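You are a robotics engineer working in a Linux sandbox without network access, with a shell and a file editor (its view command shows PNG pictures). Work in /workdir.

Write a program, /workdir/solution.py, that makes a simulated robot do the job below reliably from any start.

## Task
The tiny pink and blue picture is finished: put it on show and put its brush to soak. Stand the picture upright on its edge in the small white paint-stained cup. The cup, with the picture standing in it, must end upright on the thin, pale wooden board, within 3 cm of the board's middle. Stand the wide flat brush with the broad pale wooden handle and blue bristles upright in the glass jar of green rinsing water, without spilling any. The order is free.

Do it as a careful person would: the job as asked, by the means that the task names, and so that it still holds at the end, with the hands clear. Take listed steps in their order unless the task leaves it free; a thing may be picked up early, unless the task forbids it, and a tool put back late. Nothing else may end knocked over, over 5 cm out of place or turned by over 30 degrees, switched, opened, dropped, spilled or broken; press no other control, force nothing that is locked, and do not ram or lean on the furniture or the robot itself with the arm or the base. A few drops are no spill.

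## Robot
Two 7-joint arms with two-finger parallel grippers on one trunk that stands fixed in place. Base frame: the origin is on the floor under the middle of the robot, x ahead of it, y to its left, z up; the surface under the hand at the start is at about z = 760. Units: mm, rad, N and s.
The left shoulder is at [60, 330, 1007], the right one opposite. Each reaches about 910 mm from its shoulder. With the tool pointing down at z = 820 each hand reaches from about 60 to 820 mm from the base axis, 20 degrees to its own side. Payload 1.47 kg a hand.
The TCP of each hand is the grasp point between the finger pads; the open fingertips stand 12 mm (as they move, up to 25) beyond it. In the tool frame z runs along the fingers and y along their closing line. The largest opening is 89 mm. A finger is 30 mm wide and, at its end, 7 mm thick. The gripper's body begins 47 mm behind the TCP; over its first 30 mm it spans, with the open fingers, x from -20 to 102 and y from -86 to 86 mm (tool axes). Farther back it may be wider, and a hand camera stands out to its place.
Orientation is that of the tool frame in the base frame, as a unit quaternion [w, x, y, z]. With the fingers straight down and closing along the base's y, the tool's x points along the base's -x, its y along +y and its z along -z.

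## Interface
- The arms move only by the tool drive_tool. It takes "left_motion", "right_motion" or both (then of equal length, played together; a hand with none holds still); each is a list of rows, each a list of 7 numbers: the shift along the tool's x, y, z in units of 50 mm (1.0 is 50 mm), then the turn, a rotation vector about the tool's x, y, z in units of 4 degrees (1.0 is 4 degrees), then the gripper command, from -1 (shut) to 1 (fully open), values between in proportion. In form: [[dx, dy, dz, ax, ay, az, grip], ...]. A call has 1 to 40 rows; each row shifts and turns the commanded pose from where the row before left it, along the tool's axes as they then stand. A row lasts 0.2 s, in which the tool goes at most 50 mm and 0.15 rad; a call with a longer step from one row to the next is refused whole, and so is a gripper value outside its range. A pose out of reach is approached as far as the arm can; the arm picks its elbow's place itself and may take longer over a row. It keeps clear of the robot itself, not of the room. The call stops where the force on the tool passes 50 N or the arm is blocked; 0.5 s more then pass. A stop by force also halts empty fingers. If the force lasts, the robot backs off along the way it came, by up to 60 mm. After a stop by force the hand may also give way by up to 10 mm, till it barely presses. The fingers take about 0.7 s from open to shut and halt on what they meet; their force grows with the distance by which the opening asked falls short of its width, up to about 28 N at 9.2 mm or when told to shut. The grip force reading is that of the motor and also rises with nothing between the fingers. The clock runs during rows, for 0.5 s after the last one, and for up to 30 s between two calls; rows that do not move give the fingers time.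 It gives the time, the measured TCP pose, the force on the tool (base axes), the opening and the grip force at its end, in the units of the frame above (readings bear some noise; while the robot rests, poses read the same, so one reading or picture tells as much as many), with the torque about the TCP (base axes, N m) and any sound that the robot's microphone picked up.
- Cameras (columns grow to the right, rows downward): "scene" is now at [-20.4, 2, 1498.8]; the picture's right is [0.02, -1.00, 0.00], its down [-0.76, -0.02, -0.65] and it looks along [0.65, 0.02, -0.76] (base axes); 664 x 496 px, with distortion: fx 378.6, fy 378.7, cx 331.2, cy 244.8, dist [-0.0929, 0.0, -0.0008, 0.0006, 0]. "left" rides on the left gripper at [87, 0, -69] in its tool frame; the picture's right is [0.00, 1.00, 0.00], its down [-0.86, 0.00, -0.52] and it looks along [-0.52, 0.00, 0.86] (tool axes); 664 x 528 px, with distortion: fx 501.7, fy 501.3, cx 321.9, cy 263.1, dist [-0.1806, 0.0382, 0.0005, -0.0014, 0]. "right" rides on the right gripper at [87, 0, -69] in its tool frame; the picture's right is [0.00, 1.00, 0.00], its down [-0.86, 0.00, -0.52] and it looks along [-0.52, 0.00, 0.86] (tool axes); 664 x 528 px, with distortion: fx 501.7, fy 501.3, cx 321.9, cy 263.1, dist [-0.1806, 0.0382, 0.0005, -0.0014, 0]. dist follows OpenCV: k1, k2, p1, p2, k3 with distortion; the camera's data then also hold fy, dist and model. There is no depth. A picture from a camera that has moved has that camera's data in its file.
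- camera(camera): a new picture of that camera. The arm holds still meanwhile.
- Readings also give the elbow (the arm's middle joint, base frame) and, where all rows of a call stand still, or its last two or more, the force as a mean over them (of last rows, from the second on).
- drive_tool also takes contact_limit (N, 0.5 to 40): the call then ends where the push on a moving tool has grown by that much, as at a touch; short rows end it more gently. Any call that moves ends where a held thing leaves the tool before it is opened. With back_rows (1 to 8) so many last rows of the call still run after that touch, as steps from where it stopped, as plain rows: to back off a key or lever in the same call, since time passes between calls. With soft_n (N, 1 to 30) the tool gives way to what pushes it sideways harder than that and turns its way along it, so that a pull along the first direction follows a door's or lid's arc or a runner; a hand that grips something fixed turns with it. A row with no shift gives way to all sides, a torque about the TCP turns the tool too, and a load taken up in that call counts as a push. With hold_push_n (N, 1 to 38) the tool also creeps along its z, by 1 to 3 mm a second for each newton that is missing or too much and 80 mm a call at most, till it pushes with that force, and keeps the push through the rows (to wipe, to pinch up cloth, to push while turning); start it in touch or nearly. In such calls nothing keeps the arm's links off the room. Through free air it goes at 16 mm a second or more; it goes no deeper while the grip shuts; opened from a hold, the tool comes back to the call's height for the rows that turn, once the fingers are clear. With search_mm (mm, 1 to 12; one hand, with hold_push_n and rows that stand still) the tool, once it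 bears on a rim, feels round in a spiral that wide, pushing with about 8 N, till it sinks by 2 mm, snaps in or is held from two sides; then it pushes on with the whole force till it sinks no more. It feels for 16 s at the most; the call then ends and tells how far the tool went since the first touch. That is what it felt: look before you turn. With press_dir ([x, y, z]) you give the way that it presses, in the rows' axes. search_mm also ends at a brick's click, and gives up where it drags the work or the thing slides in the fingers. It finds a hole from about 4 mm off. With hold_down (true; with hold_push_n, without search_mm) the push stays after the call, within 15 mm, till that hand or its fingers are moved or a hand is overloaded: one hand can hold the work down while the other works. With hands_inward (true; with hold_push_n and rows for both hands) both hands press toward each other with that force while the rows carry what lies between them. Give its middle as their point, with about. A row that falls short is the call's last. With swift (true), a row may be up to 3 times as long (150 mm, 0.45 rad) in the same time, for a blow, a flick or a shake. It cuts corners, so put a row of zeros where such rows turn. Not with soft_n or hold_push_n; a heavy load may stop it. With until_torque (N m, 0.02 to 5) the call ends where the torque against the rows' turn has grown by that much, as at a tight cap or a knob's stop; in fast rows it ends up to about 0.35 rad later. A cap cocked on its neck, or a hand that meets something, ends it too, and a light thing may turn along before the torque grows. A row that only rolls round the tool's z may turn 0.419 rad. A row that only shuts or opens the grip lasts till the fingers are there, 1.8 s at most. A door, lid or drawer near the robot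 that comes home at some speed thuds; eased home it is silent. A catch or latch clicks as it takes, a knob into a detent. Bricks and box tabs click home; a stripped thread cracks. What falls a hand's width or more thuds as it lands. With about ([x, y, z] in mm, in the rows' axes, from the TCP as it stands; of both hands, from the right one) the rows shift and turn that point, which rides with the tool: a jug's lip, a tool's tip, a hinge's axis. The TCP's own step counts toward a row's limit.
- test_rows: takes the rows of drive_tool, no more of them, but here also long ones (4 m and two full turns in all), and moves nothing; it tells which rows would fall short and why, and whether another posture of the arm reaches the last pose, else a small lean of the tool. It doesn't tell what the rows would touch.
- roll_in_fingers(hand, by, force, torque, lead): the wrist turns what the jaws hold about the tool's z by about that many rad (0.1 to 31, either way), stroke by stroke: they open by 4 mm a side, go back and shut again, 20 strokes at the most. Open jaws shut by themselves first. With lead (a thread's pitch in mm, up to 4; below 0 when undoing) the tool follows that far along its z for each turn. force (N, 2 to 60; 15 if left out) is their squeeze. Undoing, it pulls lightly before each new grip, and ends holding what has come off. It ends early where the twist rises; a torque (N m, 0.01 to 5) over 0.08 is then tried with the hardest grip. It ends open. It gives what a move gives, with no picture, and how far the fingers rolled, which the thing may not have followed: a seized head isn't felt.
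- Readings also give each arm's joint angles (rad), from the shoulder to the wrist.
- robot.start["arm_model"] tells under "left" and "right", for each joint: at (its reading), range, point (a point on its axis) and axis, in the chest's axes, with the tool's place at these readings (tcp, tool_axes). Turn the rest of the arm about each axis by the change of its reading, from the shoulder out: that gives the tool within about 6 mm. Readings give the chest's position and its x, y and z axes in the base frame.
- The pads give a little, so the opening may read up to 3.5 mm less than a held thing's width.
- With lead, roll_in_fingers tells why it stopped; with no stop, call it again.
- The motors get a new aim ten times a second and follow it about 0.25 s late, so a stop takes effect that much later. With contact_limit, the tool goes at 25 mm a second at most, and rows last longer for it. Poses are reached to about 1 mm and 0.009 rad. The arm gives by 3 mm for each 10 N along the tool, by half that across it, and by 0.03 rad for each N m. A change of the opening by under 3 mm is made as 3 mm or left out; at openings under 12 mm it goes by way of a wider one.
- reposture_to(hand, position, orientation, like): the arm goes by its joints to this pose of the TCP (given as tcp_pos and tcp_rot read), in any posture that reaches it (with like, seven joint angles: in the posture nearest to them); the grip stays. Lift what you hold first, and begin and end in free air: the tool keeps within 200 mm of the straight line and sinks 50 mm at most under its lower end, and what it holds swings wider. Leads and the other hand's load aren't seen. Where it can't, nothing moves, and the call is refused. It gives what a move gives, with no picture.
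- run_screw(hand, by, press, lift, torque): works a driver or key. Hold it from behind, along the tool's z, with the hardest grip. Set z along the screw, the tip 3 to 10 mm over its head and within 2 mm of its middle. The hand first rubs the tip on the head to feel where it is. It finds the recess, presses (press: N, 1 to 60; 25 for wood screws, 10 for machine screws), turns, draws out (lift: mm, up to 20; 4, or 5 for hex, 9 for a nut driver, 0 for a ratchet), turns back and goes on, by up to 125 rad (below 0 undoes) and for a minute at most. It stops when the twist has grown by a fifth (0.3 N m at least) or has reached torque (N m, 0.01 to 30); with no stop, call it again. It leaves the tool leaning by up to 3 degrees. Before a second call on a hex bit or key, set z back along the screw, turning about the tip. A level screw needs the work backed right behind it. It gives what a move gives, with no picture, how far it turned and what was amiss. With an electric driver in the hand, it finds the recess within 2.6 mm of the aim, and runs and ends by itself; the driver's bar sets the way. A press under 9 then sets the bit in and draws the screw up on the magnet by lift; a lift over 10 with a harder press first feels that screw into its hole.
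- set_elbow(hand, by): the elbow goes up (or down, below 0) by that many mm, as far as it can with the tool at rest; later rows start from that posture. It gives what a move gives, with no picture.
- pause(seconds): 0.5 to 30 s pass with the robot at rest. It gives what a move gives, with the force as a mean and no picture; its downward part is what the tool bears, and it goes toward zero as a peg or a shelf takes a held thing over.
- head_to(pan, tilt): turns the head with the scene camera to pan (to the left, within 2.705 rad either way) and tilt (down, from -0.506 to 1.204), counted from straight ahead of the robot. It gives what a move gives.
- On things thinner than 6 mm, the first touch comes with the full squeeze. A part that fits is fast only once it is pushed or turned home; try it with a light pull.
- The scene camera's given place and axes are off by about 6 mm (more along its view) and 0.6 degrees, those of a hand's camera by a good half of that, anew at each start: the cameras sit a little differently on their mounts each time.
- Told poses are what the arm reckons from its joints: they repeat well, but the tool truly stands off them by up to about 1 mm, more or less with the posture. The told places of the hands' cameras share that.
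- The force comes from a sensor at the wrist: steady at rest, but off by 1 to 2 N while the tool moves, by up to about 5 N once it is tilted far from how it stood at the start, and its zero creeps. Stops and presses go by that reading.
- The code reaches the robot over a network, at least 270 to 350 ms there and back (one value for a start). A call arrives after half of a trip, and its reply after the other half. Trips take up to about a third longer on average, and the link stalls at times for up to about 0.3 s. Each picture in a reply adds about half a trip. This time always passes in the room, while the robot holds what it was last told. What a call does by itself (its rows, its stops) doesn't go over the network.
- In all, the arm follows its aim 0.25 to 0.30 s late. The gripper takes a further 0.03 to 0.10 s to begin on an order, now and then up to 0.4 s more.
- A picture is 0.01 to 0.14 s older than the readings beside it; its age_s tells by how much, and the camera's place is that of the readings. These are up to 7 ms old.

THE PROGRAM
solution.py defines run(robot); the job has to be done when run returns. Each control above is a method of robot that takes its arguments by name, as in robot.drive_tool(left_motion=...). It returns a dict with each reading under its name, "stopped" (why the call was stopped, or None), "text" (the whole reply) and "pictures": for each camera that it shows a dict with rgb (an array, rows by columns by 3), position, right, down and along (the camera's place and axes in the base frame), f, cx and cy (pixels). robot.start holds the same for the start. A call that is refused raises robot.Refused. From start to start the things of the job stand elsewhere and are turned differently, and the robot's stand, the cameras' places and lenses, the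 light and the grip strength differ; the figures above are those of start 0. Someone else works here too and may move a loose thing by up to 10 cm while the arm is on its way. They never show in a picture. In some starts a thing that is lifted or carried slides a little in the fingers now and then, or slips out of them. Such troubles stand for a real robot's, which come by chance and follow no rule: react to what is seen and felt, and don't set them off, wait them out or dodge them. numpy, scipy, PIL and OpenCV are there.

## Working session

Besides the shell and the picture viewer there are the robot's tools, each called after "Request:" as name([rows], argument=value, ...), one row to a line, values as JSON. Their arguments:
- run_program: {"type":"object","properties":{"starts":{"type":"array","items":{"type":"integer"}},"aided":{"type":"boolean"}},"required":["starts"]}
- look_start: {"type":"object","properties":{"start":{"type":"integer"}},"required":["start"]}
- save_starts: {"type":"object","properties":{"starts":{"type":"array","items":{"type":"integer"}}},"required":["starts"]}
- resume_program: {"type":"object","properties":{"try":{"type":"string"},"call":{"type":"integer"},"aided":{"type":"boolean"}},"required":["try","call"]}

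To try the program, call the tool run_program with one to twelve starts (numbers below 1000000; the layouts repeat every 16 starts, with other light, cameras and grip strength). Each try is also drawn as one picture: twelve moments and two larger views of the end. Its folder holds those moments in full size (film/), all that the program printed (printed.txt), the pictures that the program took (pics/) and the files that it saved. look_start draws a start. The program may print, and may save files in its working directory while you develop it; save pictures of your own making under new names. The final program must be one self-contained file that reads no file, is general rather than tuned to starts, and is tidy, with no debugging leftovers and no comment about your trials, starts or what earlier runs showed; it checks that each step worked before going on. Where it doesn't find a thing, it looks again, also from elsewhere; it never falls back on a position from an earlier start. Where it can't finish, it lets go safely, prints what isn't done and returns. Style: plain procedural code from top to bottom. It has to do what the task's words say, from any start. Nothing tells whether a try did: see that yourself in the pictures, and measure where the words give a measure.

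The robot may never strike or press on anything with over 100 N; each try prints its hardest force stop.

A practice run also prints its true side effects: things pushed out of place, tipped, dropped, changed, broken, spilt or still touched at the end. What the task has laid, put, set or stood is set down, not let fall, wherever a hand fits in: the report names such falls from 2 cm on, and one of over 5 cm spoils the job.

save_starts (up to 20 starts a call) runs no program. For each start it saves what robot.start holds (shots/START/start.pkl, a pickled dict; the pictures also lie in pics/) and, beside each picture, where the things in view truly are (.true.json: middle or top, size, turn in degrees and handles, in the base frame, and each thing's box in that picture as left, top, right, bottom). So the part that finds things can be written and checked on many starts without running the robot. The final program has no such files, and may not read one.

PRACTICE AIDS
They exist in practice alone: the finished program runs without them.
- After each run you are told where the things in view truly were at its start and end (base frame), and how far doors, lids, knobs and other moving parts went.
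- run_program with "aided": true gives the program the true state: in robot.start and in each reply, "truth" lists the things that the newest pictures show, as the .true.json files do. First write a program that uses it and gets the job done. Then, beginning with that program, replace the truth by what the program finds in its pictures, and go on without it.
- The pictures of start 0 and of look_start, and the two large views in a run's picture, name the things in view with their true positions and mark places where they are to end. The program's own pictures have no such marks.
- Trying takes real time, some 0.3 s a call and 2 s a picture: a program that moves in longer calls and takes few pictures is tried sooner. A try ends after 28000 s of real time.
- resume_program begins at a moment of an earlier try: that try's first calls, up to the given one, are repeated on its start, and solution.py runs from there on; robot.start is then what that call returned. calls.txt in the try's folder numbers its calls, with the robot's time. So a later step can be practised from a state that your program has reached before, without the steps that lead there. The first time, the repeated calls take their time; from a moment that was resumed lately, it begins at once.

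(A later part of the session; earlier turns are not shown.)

Request:
run_program(starts=[3004,3005,3006,3007,3008,3009,3010,3011,3012,3013,3014,3015])

```text
start 3004: the program ran to its end; ended at 408 s after 177 calls; force stops 0; side effects: none; picture: runs/041_start3004/film.png
truly, at the start (base frame, mm): acrylic picture tile middle [302.0, 151.0, 762.0], turned -11.0 degrees; white mixing cup middle [480.0, 21.0, 790.0], turned 152.0 degrees; birch plaque middle [631.0, 213.0, 764.0], turned 53.0 degrees; flat wash brush middle [400.0, -52.0, 763.0], turned 89.0 degrees; rinsing jar middle [598.0, 10.0, 812.0], turned -99.0 degrees; paint palette middle [364.0, -221.0, 765.0], turned -86.0 degrees; crumpled paper wad middle [497.0, -226.0, 780.0], turned -90.0 degrees; green round brush middle [363.0, -288.0, 763.0], turned 4.0 degrees; green yarn loop middle [535.0, -154.0, 765.0]; teal filbert brush middle [459.0, -282.0, 766.0], turned 25.0 degrees; slate blue brush middle [352.0, -309.0, 763.0], turned 14.0 degrees; black rigger brush middle [354.0, -317.0, 769.0], turned 19.0 degrees; silver shader brush middle [326.0, -306.0, 764.0], turned 12.0 degrees; black detail brush middle [305.0, -301.0, 762.0], turned 8.0 degrees; slate bottle cap middle [662.0, -184.0, 857.0], turned -110.0 degrees; blue flat brush middle [345.0, -340.0, 771.0], turned 24.0 degrees
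truly, at the end (base frame, mm): acrylic picture tile middle [631.0, 214.0, 808.0], turned -101.0 degrees; white mixing cup middle [631.0, 214.0, 799.0], turned 177.0 degrees; birch plaque middle [631.0, 213.0, 764.0], turned 53.0 degrees; flat wash brush middle [578.0, 23.0, 838.0], turned -31.0 degrees; rinsing jar middle [598.0, 10.0, 812.0], turned -99.0 degrees; unfinished landscape painting middle [355.0, -525.0, 766.0], turned -93.0 degrees; small test panel middle [335.0, -650.0, 762.0], turned -98.0 degrees; frosted mixing slab middle [370.0, 380.0, 763.0], turned -95.0 degrees; cream liner brush middle [374.0, -349.0, 764.0], turned 32.0 degrees; grey mixing plate middle [395.0, -385.0, 760.0], turned -90.0 degrees; blue flat brush middle [345.0, -340.0, 771.0], turned 24.0 degrees; birch spotter brush middle [367.0, -335.0, 765.0], turned 26.0 degrees; yellow yarn scrap middle [470.0, -402.0, 776.0]; amber round brush middle [355.0, -331.0, 764.0], turned 26.0 degrees; black rigger brush middle [354.0, -317.0, 769.0], turned 19.0 degrees; black long brush middle [338.0, -324.0, 763.0], turned 19.0 degrees
truly, parts that move: water mister trigger turns from 0 (shut) to 20 (open) degrees: -0 at the start, -0 to -0 on the way, -0 at the end
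Setback: the brush has slipped in the right hand
Setback: the brush has slipped in the right hand
Done: the picture stands in the cup on the board, and the brush in the jar.

start 3005: the program ran to its end; ended at 468 s after 208 calls; force stops 0; side effects: none; picture: runs/041_start3005/film.png
truly, at the start (base frame, mm): acrylic picture tile middle [254.0, 119.0, 762.0], turned 20.0 degrees; white mixing cup middle [402.0, 89.0, 790.0], turned -117.0 degrees; birch plaque middle [500.0, 249.0, 764.0], turned 36.0 degrees; flat wash brush middle [348.0, -123.0, 763.0], turned -151.0 degrees; rinsing jar middle [566.0, -77.0, 812.0], turned -109.0 degrees; water mister trigger middle [700.0, 221.0, 940.0], turned to -0.0 degrees (shut 0.0, open 20.0); slate bottle cap middle [612.0, -234.0, 857.0], turned -110.0 degrees; crumpled paper wad middle [447.0, -276.0, 780.0], turned -90.0 degrees; green yarn loop middle [485.0, -204.0, 765.0]; paint palette middle [314.0, -271.0, 765.0], turned -86.0 degrees; sponge middle [470.0, 380.0, 776.0]; frosted mixing slab middle [320.0, 330.0, 763.0], turned -95.0 degrees; water mister middle [700.0, 190.0, 872.0], turned -90.0 degrees; rust bottle cap middle [662.0, -189.0, 857.0], turned -170.0 degrees; slate paint bottle middle [612.0, -234.0, 821.0], turned -110.0 degrees; navy bottle cap middle [625.0, -301.0, 857.0], turned -50.0 degrees
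truly, at the end (base frame, mm): acrylic picture tile middle [499.0, 245.0, 808.0], turned -101.0 degrees; white mixing cup middle [499.0, 245.0, 799.0], turned -90.0 degrees; birch plaque middle [500.0, 249.0, 764.0], turned 36.0 degrees; flat wash brush middle [547.0, -90.0, 838.0], turned 20.0 degrees; rinsing jar middle [566.0, -77.0, 812.0], turned -109.0 degrees; unfinished landscape painting middle [305.0, -575.0, 766.0], turned -93.0 degrees; grey mixing plate middle [345.0, -435.0, 760.0], turned -90.0 degrees; cream liner brush middle [324.0, -399.0, 764.0], turned 32.0 degrees; yellow yarn scrap middle [420.0, -452.0, 776.0]; blue flat brush middle [295.0, -390.0, 771.0], turned 24.0 degrees; birch spotter brush middle [317.0, -385.0, 765.0], turned 26.0 degrees; red lead box middle [422.0, -459.0, 767.0], turned -143.0 degrees; amber round brush middle [305.0, -382.0, 764.0], turned 26.0 degrees; black rigger brush middle [304.0, -367.0, 769.0], turned 19.0 degrees; black long brush middle [288.0, -374.0, 763.0], turned 19.0 degrees; green yarn ball middle [473.0, -482.0, 783.0]
truly, parts that move: water mister trigger turns from 0 (shut) to 20 (open) degrees: -0 at the start, -0 to -0 on the way, -0 at the end
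Setback: the tile has slipped in the right hand
Setback: the brush has been moved
Setback: the brush has slipped in the right hand
Done: the picture stands in the cup on the board, and the brush in the jar.

start 3006: the program ran to its end; ended at 380 s after 165 calls; force stops 0; side effects: none; picture: runs/041_start3006/film.png
truly, at the start (base frame, mm): acrylic picture tile middle [233.0, -11.0, 762.0], turned -15.0 degrees; white mixing cup middle [450.0, 127.0, 790.0], turned 116.0 degrees; birch plaque middle [385.0, -76.0, 764.0], turned 104.0 degrees; flat wash brush middle [365.0, -179.0, 763.0], turned 7.0 degrees; rinsing jar middle [571.0, 106.0, 812.0], turned -152.0 degrees; frosted mixing slab middle [320.0, 330.0, 763.0], turned -95.0 degrees; water mister trigger middle [700.0, 221.0, 940.0], turned to -0.0 degrees (shut 0.0, open 20.0); sponge middle [470.0, 380.0, 776.0]; slate bottle cap middle [612.0, -234.0, 857.0], turned -110.0 degrees; crumpled paper wad middle [447.0, -276.0, 780.0], turned -90.0 degrees; green yarn loop middle [485.0, -204.0, 765.0]; paint palette middle [314.0, -271.0, 765.0], turned -86.0 degrees; rust bottle cap middle [662.0, -189.0, 857.0], turned -170.0 degrees; navy bottle cap middle [625.0, -301.0, 857.0], turned -50.0 degrees; slate paint bottle middle [612.0, -234.0, 821.0], turned -110.0 degrees; water mister middle [700.0, 190.0, 872.0], turned -90.0 degrees
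truly, at the end (base frame, mm): acrylic picture tile middle [387.0, -75.0, 808.0], turned -142.0 degrees; white mixing cup middle [386.0, -75.0, 799.0], turned 93.0 degrees; birch plaque middle [385.0, -76.0, 764.0], turned 104.0 degrees; flat wash brush middle [550.0, 116.0, 838.0], turned -22.0 degrees; rinsing jar middle [571.0, 106.0, 812.0], turned -152.0 degrees; unfinished landscape painting middle [305.0, -575.0, 766.0], turned -93.0 degrees; grey mixing plate middle [345.0, -435.0, 760.0], turned -90.0 degrees; cream liner brush middle [324.0, -399.0, 764.0], turned 32.0 degrees; yellow yarn scrap middle [420.0, -452.0, 776.0]; blue flat brush middle [295.0, -390.0, 771.0], turned 24.0 degrees; birch spotter brush middle [317.0, -385.0, 765.0], turned 26.0 degrees; red lead box middle [422.0, -459.0, 767.0], turned -143.0 degrees; amber round brush middle [305.0, -382.0, 764.0], turned 26.0 degrees; black rigger brush middle [304.0, -367.0, 769.0], turned 19.0 degrees; black long brush middle [288.0, -374.0, 763.0], turned 19.0 degrees; green yarn ball middle [473.0, -482.0, 783.0]
truly, parts that move: water mister trigger turns from 0 (shut) to 20 (open) degrees: -0 at the start, -0 to -0 on the way, -0 at the end
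Setback: the tile has been moved
Done: the picture stands in the cup on the board, and the brush in the jar.

start 3007: the program ran to its end; ended at 379 s after 174 calls; force stops 0; side effects: none; picture: runs/041_start3007/film.png
truly, at the start (base frame, mm): acrylic picture tile middle [340.0, -19.0, 762.0], turned -155.0 degrees; white mixing cup middle [543.0, -68.0, 790.0], turned 121.0 degrees; birch plaque middle [371.0, 168.0, 764.0], turned 58.0 degrees; flat wash brush middle [433.0, -21.0, 763.0], turned -107.0 degrees; rinsing jar middle [566.0, 152.0, 812.0], turned -130.0 degrees; water mister trigger middle [700.0, 221.0, 940.0], turned to -0.0 degrees (shut 0.0, open 20.0); slate bottle cap middle [612.0, -234.0, 857.0], turned -110.0 degrees; green yarn loop middle [485.0, -204.0, 765.0]; crumpled paper wad middle [447.0, -276.0, 780.0], turned -90.0 degrees; paint palette middle [314.0, -271.0, 765.0], turned -86.0 degrees; frosted mixing slab middle [320.0, 330.0, 763.0], turned -95.0 degrees; sponge middle [470.0, 380.0, 776.0]; rust bottle cap middle [662.0, -189.0, 857.0], turned -170.0 degrees; water mister middle [700.0, 190.0, 872.0], turned -90.0 degrees; slate paint bottle middle [612.0, -234.0, 821.0], turned -110.0 degrees; grey crochet hook middle [514.0, -253.0, 763.0], turned 101.0 degrees
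truly, at the end (base frame, mm): acrylic picture tile middle [372.0, 167.0, 808.0], turned -117.0 degrees; white mixing cup middle [371.0, 167.0, 799.0], turned 133.0 degrees; birch plaque middle [371.0, 168.0, 764.0], turned 58.0 degrees; flat wash brush middle [544.0, 160.0, 838.0], turned -19.0 degrees; rinsing jar middle [566.0, 152.0, 812.0], turned -130.0 degrees; unfinished landscape painting middle [305.0, -575.0, 766.0], turned -93.0 degrees; grey mixing plate middle [345.0, -435.0, 760.0], turned -90.0 degrees; cream liner brush middle [324.0, -399.0, 764.0], turned 32.0 degrees; yellow yarn scrap middle [420.0, -452.0, 776.0]; blue flat brush middle [295.0, -390.0, 771.0], turned 24.0 degrees; birch spotter brush middle [317.0, -385.0, 765.0], turned 26.0 degrees; red lead box middle [422.0, -459.0, 767.0], turned -143.0 degrees; amber round brush middle [305.0, -382.0, 764.0], turned 26.0 degrees; black rigger brush middle [304.0, -367.0, 769.0], turned 19.0 degrees; black long brush middle [288.0, -374.0, 763.0], turned 19.0 degrees; green yarn ball middle [473.0, -482.0, 783.0]
truly, parts that move: water mister trigger turns from 0 (shut) to 20 (open) degrees: -0 at the start, -0 to -0 on the way, -0 at the end
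Done: the picture stands in the cup on the board, and the brush in the jar.

start 3008: the program ran to its end; ended at 356 s after 160 calls; force stops 0; side effects: none; picture: runs/041_start3008/film.png
truly, at the start (base frame, mm): acrylic picture tile middle [385.0, 21.0, 762.0], turned -163.0 degrees; white mixing cup middle [533.0, 79.0, 790.0], turned -37.0 degrees; birch plaque middle [403.0, 150.0, 764.0], turned -84.0 degrees; flat wash brush middle [509.0, -88.0, 763.0], turned -78.0 degrees; rinsing jar middle [653.0, 124.0, 812.0], turned 60.0 degrees; paint palette middle [364.0, -271.0, 765.0], turned -86.0 degrees; crumpled paper wad middle [497.0, -276.0, 780.0], turned -90.0 degrees; green yarn loop middle [535.0, -204.0, 765.0]; slate bottle cap middle [662.0, -234.0, 857.0], turned -110.0 degrees; green round brush middle [363.0, -338.0, 763.0], turned 4.0 degrees; teal filbert brush middle [459.0, -332.0, 766.0], turned 25.0 degrees; frosted mixing slab middle [370.0, 330.0, 763.0], turned -95.0 degrees; grey crochet hook middle [564.0, -253.0, 763.0], turned 101.0 degrees; blue pencil middle [556.0, -263.0, 763.0], turned 98.0 degrees; rust bottle cap middle [712.0, -189.0, 857.0], turned -170.0 degrees; slate paint bottle middle [662.0, -234.0, 821.0], turned -110.0 degrees
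truly, at the end (base frame, mm): acrylic picture tile middle [401.0, 148.0, 808.0], turned 62.0 degrees; white mixing cup middle [402.0, 149.0, 799.0], turned -48.0 degrees; birch plaque middle [403.0, 150.0, 764.0], turned -84.0 degrees; flat wash brush middle [631.0, 131.0, 838.0], turned -19.0 degrees; rinsing jar middle [653.0, 124.0, 812.0], turned 60.0 degrees; unfinished landscape painting middle [355.0, -575.0, 766.0], turned -93.0 degrees; cream liner brush middle [374.0, -399.0, 764.0], turned 32.0 degrees; blue flat brush middle [345.0, -390.0, 771.0], turned 24.0 degrees; grey mixing plate middle [395.0, -435.0, 760.0], turned -90.0 degrees; birch spotter brush middle [367.0, -385.0, 765.0], turned 26.0 degrees; amber round brush middle [355.0, -382.0, 764.0], turned 26.0 degrees; black rigger brush middle [354.0, -367.0, 769.0], turned 19.0 degrees; black long brush middle [338.0, -374.0, 763.0], turned 19.0 degrees; silver shader brush middle [326.0, -357.0, 764.0], turned 12.0 degrees; yellow yarn scrap middle [470.0, -452.0, 776.0]; slate blue brush middle [352.0, -360.0, 763.0], turned 14.0 degrees
truly, parts that move: water mister trigger turns from 0 (shut) to 20 (open) degrees: -0 at the start, -0 to -0 on the way, -0 at the end
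Setback: the cup has been moved
Done: the picture stands in the cup on the board, and the brush in the jar.

start 3009: the program ran to its end; ended at 370 s after 165 calls; force stops 0; side effects: none; picture: runs/041_start3009/film.png
truly, at the start (base frame, mm): acrylic picture tile middle [367.0, 37.0, 762.0], turned -53.0 degrees; white mixing cup middle [478.0, -18.0, 790.0], turned -77.0 degrees; birch plaque middle [523.0, 242.0, 764.0], turned 107.0 degrees; flat wash brush middle [280.0, -86.0, 763.0], turned 172.0 degrees; rinsing jar middle [524.0, 92.0, 812.0], turned -42.0 degrees; crumpled paper wad middle [447.0, -226.0, 780.0], turned -90.0 degrees; slate bottle cap middle [612.0, -184.0, 857.0], turned -110.0 degrees; paint palette middle [314.0, -221.0, 765.0], turned -86.0 degrees; green yarn loop middle [485.0, -154.0, 765.0]; teal filbert brush middle [409.0, -282.0, 766.0], turned 25.0 degrees; navy bottle cap middle [625.0, -251.0, 857.0], turned -50.0 degrees; blue pencil middle [506.0, -213.0, 763.0], turned 98.0 degrees; grey crochet hook middle [514.0, -203.0, 763.0], turned 101.0 degrees; slate paint bottle middle [612.0, -184.0, 821.0], turned -110.0 degrees; rust bottle cap middle [662.0, -139.0, 857.0], turned -170.0 degrees; green round brush middle [313.0, -288.0, 763.0], turned 4.0 degrees
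truly, at the end (base frame, mm): acrylic picture tile middle [524.0, 245.0, 808.0], turned -100.0 degrees; white mixing cup middle [524.0, 244.0, 799.0], turned -48.0 degrees; birch plaque middle [523.0, 242.0, 764.0], turned 107.0 degrees; flat wash brush middle [505.0, 106.0, 838.0], turned -14.0 degrees; rinsing jar middle [524.0, 92.0, 812.0], turned -42.0 degrees; unfinished landscape painting middle [305.0, -525.0, 766.0], turned -93.0 degrees; small test panel middle [285.0, -650.0, 762.0], turned -98.0 degrees; frosted mixing slab middle [320.0, 380.0, 763.0], turned -95.0 degrees; yellow yarn scrap middle [420.0, -402.0, 776.0]; grey mixing plate middle [345.0, -385.0, 760.0], turned -90.0 degrees; cream liner brush middle [324.0, -349.0, 764.0], turned 32.0 degrees; red lead box middle [422.0, -409.0, 767.0], turned -143.0 degrees; green yarn ball middle [473.0, -432.0, 783.0]; blue flat brush middle [295.0, -340.0, 771.0], turned 24.0 degrees; birch spotter brush middle [317.0, -335.0, 765.0], turned 26.0 degrees; sponge middle [470.0, 430.0, 776.0]
truly, parts that move: water mister trigger turns from 0 (shut) to 20 (open) degrees: -0 at the start, -0 to -0 on the way, -0 at the end
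Setback: the brush has been moved
Done: the picture stands in the cup on the board, and the brush in the jar.

start 3010: the program ran to its end; ended at 372 s after 161 calls; force stops 0; side effects: none; picture: runs/041_start3010/film.png
truly, at the start (base frame, mm): acrylic picture tile middle [324.0, 23.0, 762.0], turned 59.0 degrees; white mixing cup middle [413.0, -18.0, 790.0], turned -5.0 degrees; birch plaque middle [462.0, 242.0, 764.0], turned -176.0 degrees; flat wash brush middle [352.0, -87.0, 763.0], turned -10.0 degrees; rinsing jar middle [540.0, 51.0, 812.0], turned 67.0 degrees; frosted mixing slab middle [320.0, 380.0, 763.0], turned -95.0 degrees; water mister trigger middle [700.0, 271.0, 940.0], turned to -0.0 degrees (shut 0.0, open 20.0); slate bottle cap middle [612.0, -184.0, 857.0], turned -110.0 degrees; crumpled paper wad middle [447.0, -226.0, 780.0], turned -90.0 degrees; paint palette middle [314.0, -221.0, 765.0], turned -86.0 degrees; navy bottle cap middle [625.0, -251.0, 857.0], turned -50.0 degrees; sponge middle [470.0, 430.0, 776.0]; green yarn loop middle [485.0, -154.0, 765.0]; teal filbert brush middle [409.0, -282.0, 766.0], turned 25.0 degrees; green round brush middle [313.0, -288.0, 763.0], turned 4.0 degrees; rust bottle cap middle [662.0, -139.0, 857.0], turned -170.0 degrees
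truly, at the end (base frame, mm): acrylic picture tile middle [463.0, 245.0, 808.0], turned 78.0 degrees; white mixing cup middle [463.0, 244.0, 799.0], turned 25.0 degrees; birch plaque middle [462.0, 242.0, 764.0], turned -176.0 degrees; flat wash brush middle [521.0, 65.0, 838.0], turned -30.0 degrees; rinsing jar middle [540.0, 51.0, 812.0], turned 67.0 degrees; unfinished landscape painting middle [305.0, -525.0, 766.0], turned -93.0 degrees; small test panel middle [285.0, -650.0, 762.0], turned -98.0 degrees; frosted mixing slab middle [320.0, 380.0, 763.0], turned -95.0 degrees; yellow yarn scrap middle [420.0, -402.0, 776.0]; grey mixing plate middle [345.0, -385.0, 760.0], turned -90.0 degrees; cream liner brush middle [324.0, -349.0, 764.0], turned 32.0 degrees; red lead box middle [422.0, -409.0, 767.0], turned -143.0 degrees; green yarn ball middle [473.0, -432.0, 783.0]; blue flat brush middle [295.0, -340.0, 771.0], turned 24.0 degrees; birch spotter brush middle [317.0, -335.0, 765.0], turned 26.0 degrees; sponge middle [470.0, 430.0, 776.0]
truly, parts that move: water mister trigger turns from 0 (shut) to 20 (open) degrees: -0 at the start, -0 to -0 on the way, -0 at the end
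Setback: the cup has been moved
Done: the picture stands in the cup on the board, and the brush in the jar.

start 3011: the program ran to its end; ended at 400 s after 162 calls; force stops 0; side effects: none; picture: runs/041_start3011/film.png
truly, at the start (base frame, mm): acrylic picture tile middle [541.0, 18.0, 762.0], turned 90.0 degrees; white mixing cup middle [637.0, 50.0, 790.0], turned -63.0 degrees; birch plaque middle [437.0, -1.0, 764.0], turned 97.0 degrees; flat wash brush middle [489.0, -99.0, 763.0], turned 171.0 degrees; rinsing jar middle [535.0, 265.0, 812.0], turned 8.0 degrees; paint palette middle [364.0, -271.0, 765.0], turned -86.0 degrees; crumpled paper wad middle [497.0, -276.0, 780.0], turned -90.0 degrees; green yarn loop middle [535.0, -204.0, 765.0]; slate bottle cap middle [662.0, -234.0, 857.0], turned -110.0 degrees; green round brush middle [363.0, -338.0, 763.0], turned 4.0 degrees; teal filbert brush middle [459.0, -332.0, 766.0], turned 25.0 degrees; blue pencil middle [556.0, -263.0, 763.0], turned 98.0 degrees; grey crochet hook middle [564.0, -253.0, 763.0], turned 101.0 degrees; frosted mixing slab middle [370.0, 330.0, 763.0], turned -95.0 degrees; slate blue brush middle [352.0, -360.0, 763.0], turned 14.0 degrees; silver shader brush middle [326.0, -357.0, 764.0], turned 12.0 degrees
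truly, at the end (base frame, mm): acrylic picture tile middle [439.0, -2.0, 808.0], turned 131.0 degrees; white mixing cup middle [439.0, -1.0, 799.0], turned -84.0 degrees; birch plaque middle [437.0, -1.0, 764.0], turned 97.0 degrees; flat wash brush middle [512.0, 268.0, 838.0], turned -8.0 degrees; rinsing jar middle [535.0, 265.0, 812.0], turned 8.0 degrees; unfinished landscape painting middle [355.0, -575.0, 766.0], turned -93.0 degrees; cream liner brush middle [374.0, -399.0, 764.0], turned 32.0 degrees; blue flat brush middle [345.0, -390.0, 771.0], turned 24.0 degrees; grey mixing plate middle [395.0, -435.0, 760.0], turned -90.0 degrees; birch spotter brush middle [367.0, -385.0, 765.0], turned 26.0 degrees; amber round brush middle [355.0, -382.0, 764.0], turned 26.0 degrees; black rigger brush middle [354.0, -367.0, 769.0], turned 19.0 degrees; black long brush middle [338.0, -374.0, 763.0], turned 19.0 degrees; silver shader brush middle [326.0, -357.0, 764.0], turned 12.0 degrees; yellow yarn scrap middle [470.0, -452.0, 776.0]; slate blue brush middle [352.0, -360.0, 763.0], turned 14.0 degrees
truly, parts that move: water mister trigger turns from 0 (shut) to 20 (open) degrees: -0 at the start, -0 to -0 on the way, -0 at the end
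Setback: the cup has been moved
Done: the picture stands in the cup on the board, and the brush in the jar.

start 3012: the program ran to its end; ended at 379 s after 156 calls; force stops 0; side effects: none; picture: runs/041_start3012/film.png
truly, at the start (base frame, mm): acrylic picture tile middle [353.0, 96.0, 762.0], turned -124.0 degrees; white mixing cup middle [631.0, -64.0, 790.0], turned 97.0 degrees; birch plaque middle [517.0, 120.0, 764.0], turned -54.0 degrees; flat wash brush middle [361.0, -115.0, 763.0], turned 141.0 degrees; rinsing jar middle [500.0, -65.0, 812.0], turned -75.0 degrees; paint palette middle [414.0, -271.0, 765.0], turned -86.0 degrees; frosted mixing slab middle [420.0, 330.0, 763.0], turned -95.0 degrees; green round brush middle [413.0, -338.0, 763.0], turned 4.0 degrees; black detail brush middle [355.0, -351.0, 762.0], turned 8.0 degrees; silver shader brush middle [376.0, -357.0, 764.0], turned 12.0 degrees; black rigger brush middle [404.0, -367.0, 769.0], turned 19.0 degrees; slate blue brush middle [402.0, -360.0, 763.0], turned 14.0 degrees; black long brush middle [388.0, -374.0, 763.0], turned 19.0 degrees; blue flat brush middle [395.0, -390.0, 771.0], turned 24.0 degrees; crumpled paper wad middle [547.0, -276.0, 780.0], turned -90.0 degrees; amber round brush middle [405.0, -382.0, 764.0], turned 26.0 degrees
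truly, at the end (base frame, mm): acrylic picture tile middle [518.0, 121.0, 808.0], turned -115.0 degrees; white mixing cup middle [517.0, 121.0, 799.0], turned 117.0 degrees; birch plaque middle [517.0, 120.0, 764.0], turned -54.0 degrees; flat wash brush middle [484.0, -48.0, 838.0], turned -41.0 degrees; rinsing jar middle [500.0, -65.0, 812.0], turned -75.0 degrees; unfinished landscape painting middle [405.0, -575.0, 766.0], turned -93.0 degrees; blue flat brush middle [395.0, -390.0, 771.0], turned 24.0 degrees; cream liner brush middle [424.0, -399.0, 764.0], turned 32.0 degrees; birch spotter brush middle [417.0, -385.0, 765.0], turned 26.0 degrees; black long brush middle [388.0, -374.0, 763.0], turned 19.0 degrees; amber round brush middle [405.0, -382.0, 764.0], turned 26.0 degrees; black rigger brush middle [404.0, -367.0, 769.0], turned 19.0 degrees; grey mixing plate middle [445.0, -435.0, 760.0], turned -90.0 degrees; silver shader brush middle [376.0, -357.0, 764.0], turned 12.0 degrees; black detail brush middle [355.0, -351.0, 762.0], turned 8.0 degrees; slate blue brush middle [402.0, -360.0, 763.0], turned 14.0 degrees
truly, parts that move: water mister trigger turns from 0 (shut) to 20 (open) degrees: -0 at the start, -0 to -0 on the way, -0 at the end
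Done: the picture stands in the cup on the board, and the brush in the jar.

start 3013: the program ran to its end; ended at 364 s after 157 calls; force stops 0; side effects: none; picture: runs/041_start3013/film.png
truly, at the start (base frame, mm): acrylic picture tile middle [414.0, -27.0, 762.0], turned 155.0 degrees; white mixing cup middle [642.0, -74.0, 790.0], turned -51.0 degrees; birch plaque middle [530.0, 46.0, 764.0], turned 78.0 degrees; flat wash brush middle [409.0, -158.0, 763.0], turned -9.0 degrees; rinsing jar middle [666.0, 200.0, 812.0], turned -166.0 degrees; paint palette middle [414.0, -271.0, 765.0], turned -86.0 degrees; green round brush middle [413.0, -338.0, 763.0], turned 4.0 degrees; black detail brush middle [355.0, -351.0, 762.0], turned 8.0 degrees; silver shader brush middle [376.0, -356.0, 764.0], turned 12.0 degrees; black rigger brush middle [404.0, -367.0, 769.0], turned 19.0 degrees; slate blue brush middle [402.0, -359.0, 763.0], turned 14.0 degrees; crumpled paper wad middle [547.0, -276.0, 780.0], turned -90.0 degrees; black long brush middle [388.0, -374.0, 763.0], turned 19.0 degrees; blue flat brush middle [395.0, -390.0, 771.0], turned 24.0 degrees; amber round brush middle [405.0, -381.0, 764.0], turned 26.0 degrees; teal filbert brush middle [509.0, -332.0, 766.0], turned 25.0 degrees
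truly, at the end (base frame, mm): acrylic picture tile middle [530.0, 45.0, 808.0], turned 59.0 degrees; white mixing cup middle [529.0, 46.0, 799.0], turned -36.0 degrees; birch plaque middle [530.0, 46.0, 764.0], turned 78.0 degrees; flat wash brush middle [643.0, 204.0, 838.0], turned -12.0 degrees; rinsing jar middle [666.0, 200.0, 812.0], turned -167.0 degrees; unfinished landscape painting middle [405.0, -575.0, 766.0], turned -93.0 degrees; blue flat brush middle [395.0, -390.0, 771.0], turned 24.0 degrees; cream liner brush middle [424.0, -399.0, 764.0], turned 32.0 degrees; birch spotter brush middle [417.0, -385.0, 765.0], turned 26.0 degrees; black long brush middle [388.0, -374.0, 763.0], turned 19.0 degrees; amber round brush middle [405.0, -381.0, 764.0], turned 26.0 degrees; black rigger brush middle [404.0, -367.0, 769.0], turned 19.0 degrees; grey mixing plate middle [445.0, -435.0, 760.0], turned -90.0 degrees; silver shader brush middle [376.0, -356.0, 764.0], turned 12.0 degrees; black detail brush middle [355.0, -351.0, 762.0], turned 8.0 degrees; slate blue brush middle [402.0, -359.0, 763.0], turned 14.0 degrees
truly, parts that move: water mister trigger turns from 0 (shut) to 20 (open) degrees: -0 at the start, -0 to -0 on the way, -0 at the end
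Setback: the tile has been moved
Done: the picture stands in the cup on the board, and the brush in the jar.

start 3014: the program ran to its end; ended at 381 s after 167 calls; force stops 0; side effects: none; picture: runs/041_start3014/film.png
truly, at the start (base frame, mm): acrylic picture tile middle [313.0, 19.0, 762.0], turned 153.0 degrees; white mixing cup middle [432.0, -78.0, 790.0], turned -9.0 degrees; birch plaque middle [415.0, 143.0, 764.0], turned 164.0 degrees; flat wash brush middle [296.0, -99.0, 763.0], turned 160.0 degrees; rinsing jar middle [554.0, 111.0, 812.0], turned -67.0 degrees; water mister trigger middle [700.0, 221.0, 940.0], turned to -0.0 degrees (shut 0.0, open 20.0); frosted mixing slab middle [320.0, 330.0, 763.0], turned -95.0 degrees; slate bottle cap middle [612.0, -234.0, 857.0], turned -110.0 degrees; crumpled paper wad middle [447.0, -276.0, 780.0], turned -90.0 degrees; green yarn loop middle [485.0, -204.0, 765.0]; paint palette middle [314.0, -271.0, 765.0], turned -86.0 degrees; water mister middle [700.0, 190.0, 872.0], turned -90.0 degrees; sponge middle [470.0, 380.0, 776.0]; rust bottle cap middle [662.0, -189.0, 857.0], turned -170.0 degrees; slate paint bottle middle [612.0, -234.0, 821.0], turned -110.0 degrees; navy bottle cap middle [625.0, -301.0, 857.0], turned -50.0 degrees
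truly, at the end (base frame, mm): acrylic picture tile middle [414.0, 148.0, 808.0], turned 63.0 degrees; white mixing cup middle [414.0, 147.0, 799.0], turned 13.0 degrees; birch plaque middle [415.0, 143.0, 764.0], turned 164.0 degrees; flat wash brush middle [533.0, 121.0, 838.0], turned -25.0 degrees; rinsing jar middle [554.0, 111.0, 812.0], turned -67.0 degrees; unfinished landscape painting middle [305.0, -575.0, 766.0], turned -93.0 degrees; grey mixing plate middle [345.0, -435.0, 760.0], turned -90.0 degrees; cream liner brush middle [324.0, -399.0, 764.0], turned 32.0 degrees; yellow yarn scrap middle [420.0, -452.0, 776.0]; blue flat brush middle [295.0, -390.0, 771.0], turned 24.0 degrees; birch spotter brush middle [317.0, -385.0, 765.0], turned 26.0 degrees; red lead box middle [422.0, -459.0, 767.0], turned -143.0 degrees; amber round brush middle [305.0, -382.0, 764.0], turned 26.0 degrees; black rigger brush middle [304.0, -367.0, 769.0], turned 19.0 degrees; black long brush middle [288.0, -374.0, 763.0], turned 19.0 degrees; green yarn ball middle [473.0, -482.0, 783.0]
truly, parts that move: water mister trigger turns from 0 (shut) to 20 (open) degrees: -0 at the start, -0 to -0 on the way, -0 at the end
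Setback: the brush has slipped in the right hand
Done: the picture stands in the cup on the board, and the brush in the jar.

start 3015: the program ran to its end; ended at 361 s after 148 calls; force stops 0; side effects: none; picture: runs/041_start3015/film.png
truly, at the start (base frame, mm): acrylic picture tile middle [358.0, 44.0, 762.0], turned 64.0 degrees; white mixing cup middle [639.0, -45.0, 790.0], turned 97.0 degrees; birch plaque middle [336.0, 194.0, 764.0], turned 167.0 degrees; flat wash brush middle [489.0, -40.0, 763.0], turned -53.0 degrees; rinsing jar middle [639.0, 66.0, 812.0], turned 139.0 degrees; paint palette middle [364.0, -271.0, 765.0], turned -86.0 degrees; crumpled paper wad middle [497.0, -276.0, 780.0], turned -90.0 degrees; green round brush middle [363.0, -338.0, 763.0], turned 4.0 degrees; green yarn loop middle [535.0, -204.0, 765.0]; teal filbert brush middle [459.0, -332.0, 766.0], turned 25.0 degrees; slate blue brush middle [352.0, -360.0, 763.0], turned 14.0 degrees; black rigger brush middle [354.0, -367.0, 769.0], turned 19.0 degrees; silver shader brush middle [326.0, -357.0, 764.0], turned 12.0 degrees; black detail brush middle [305.0, -351.0, 762.0], turned 8.0 degrees; slate bottle cap middle [662.0, -234.0, 857.0], turned -110.0 degrees; blue flat brush middle [345.0, -390.0, 771.0], turned 24.0 degrees
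truly, at the end (base frame, mm): acrylic picture tile middle [337.0, 198.0, 808.0], turned 65.0 degrees; white mixing cup middle [337.0, 197.0, 799.0], turned 131.0 degrees; birch plaque middle [336.0, 194.0, 764.0], turned 167.0 degrees; flat wash brush middle [618.0, 77.0, 838.0], turned -24.0 degrees; rinsing jar middle [639.0, 66.0, 812.0], turned 139.0 degrees; unfinished landscape painting middle [355.0, -575.0, 766.0], turned -93.0 degrees; cream liner brush middle [374.0, -399.0, 764.0], turned 32.0 degrees; blue flat brush middle [345.0, -390.0, 771.0], turned 24.0 degrees; grey mixing plate middle [395.0, -435.0, 760.0], turned -90.0 degrees; birch spotter brush middle [367.0, -385.0, 765.0], turned 26.0 degrees; amber round brush middle [355.0, -382.0, 764.0], turned 26.0 degrees; black rigger brush middle [354.0, -367.0, 769.0], turned 19.0 degrees; black long brush middle [338.0, -374.0, 763.0], turned 19.0 degrees; silver shader brush middle [326.0, -357.0, 764.0], turned 12.0 degrees; yellow yarn scrap middle [470.0, -452.0, 776.0]; slate blue brush middle [352.0, -360.0, 763.0], turned 14.0 degrees
truly, parts that move: water mister trigger turns from 0 (shut) to 20 (open) degrees: -0 at the start, -0 to -0 on the way, -0 at the end
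Done: the picture stands in the cup on the board, and the brush in the jar.
```

```bash
cd /workdir && cmp solution.py dev/old/v41/solution.py && echo same && wc -l solution.py && python3 -m py_compile solution.py && echo compiles; ls runs | tail -14; ls runs/041_start3005
```

```text
same
965 solution.py
compiles
039_start163
040_start165
041_start3004
041_start3005
041_start3006
041_start3007
041_start3008
041_start3009
041_start3010
041_start3011
041_start3012
041_start3013
041_start3014
041_start3015
calls.txt
film
film.png
pics
printed.txt
solution.py
```

View /workdir/runs/041_start3005/film.png

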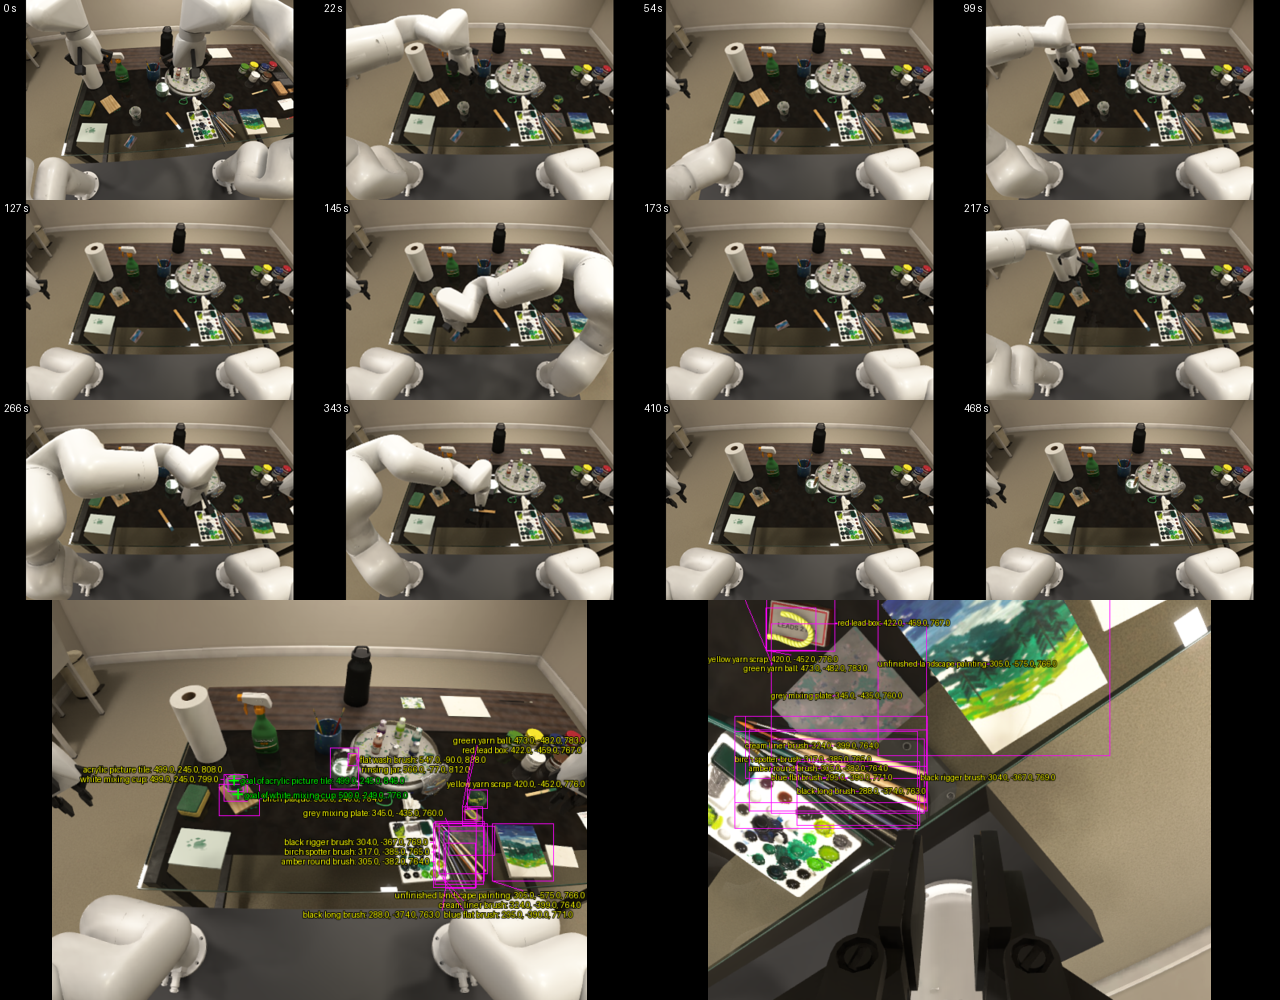

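```bash
cd /workdir && for d in runs/041_start30*; do echo "== $d $(cmp -s $d/solution.py solution.py && echo same-file)"; cat $d/printed.txt | head -12; done
```

```text
== runs/041_start3004 same-file
Setback: the brush has slipped in the right hand
Setback: the brush has slipped in the right hand
Done: the picture stands in the cup on the board, and the brush in the jar.
== runs/041_start3005 same-file
Setback: the tile has slipped in the right hand
Setback: the brush has been moved
Setback: the brush has slipped in the right hand
Done: the picture stands in the cup on the board, and the brush in the jar.
== runs/041_start3006 same-file
Setback: the tile has been moved
Done: the picture stands in the cup on the board, and the brush in the jar.
== runs/041_start3007 same-file
Done: the picture stands in the cup on the board, and the brush in the jar.
== runs/041_start3008 same-file
Setback: the cup has been moved
Done: the picture stands in the cup on the board, and the brush in the jar.
== runs/041_start3009 same-file
Setback: the brush has been moved
Done: the picture stands in the cup on the board, and the brush in the jar.
== runs/041_start3010 same-file
Setback: the cup has been moved
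Done: the picture stands in the cup on the board, and the brush in the jar.
== runs/041_start3011 same-file
Setback: the cup has been moved
Done: the picture stands in the cup on the board, and the brush in the jar.
== runs/041_start3012 same-file
Done: the picture stands in the cup on the board, and the brush in the jar.
== runs/041_start3013 same-file
Setback: the tile has been moved
Done: the picture stands in the cup on the board, and the brush in the jar.
== runs/041_start3014 same-file
Setback: the brush has slipped in the right hand
Done: the picture stands in the cup on the board, and the brush in the jar.
== runs/041_start3015 same-file
Done: the picture stands in the cup on the board, and the brush in the jar.
```

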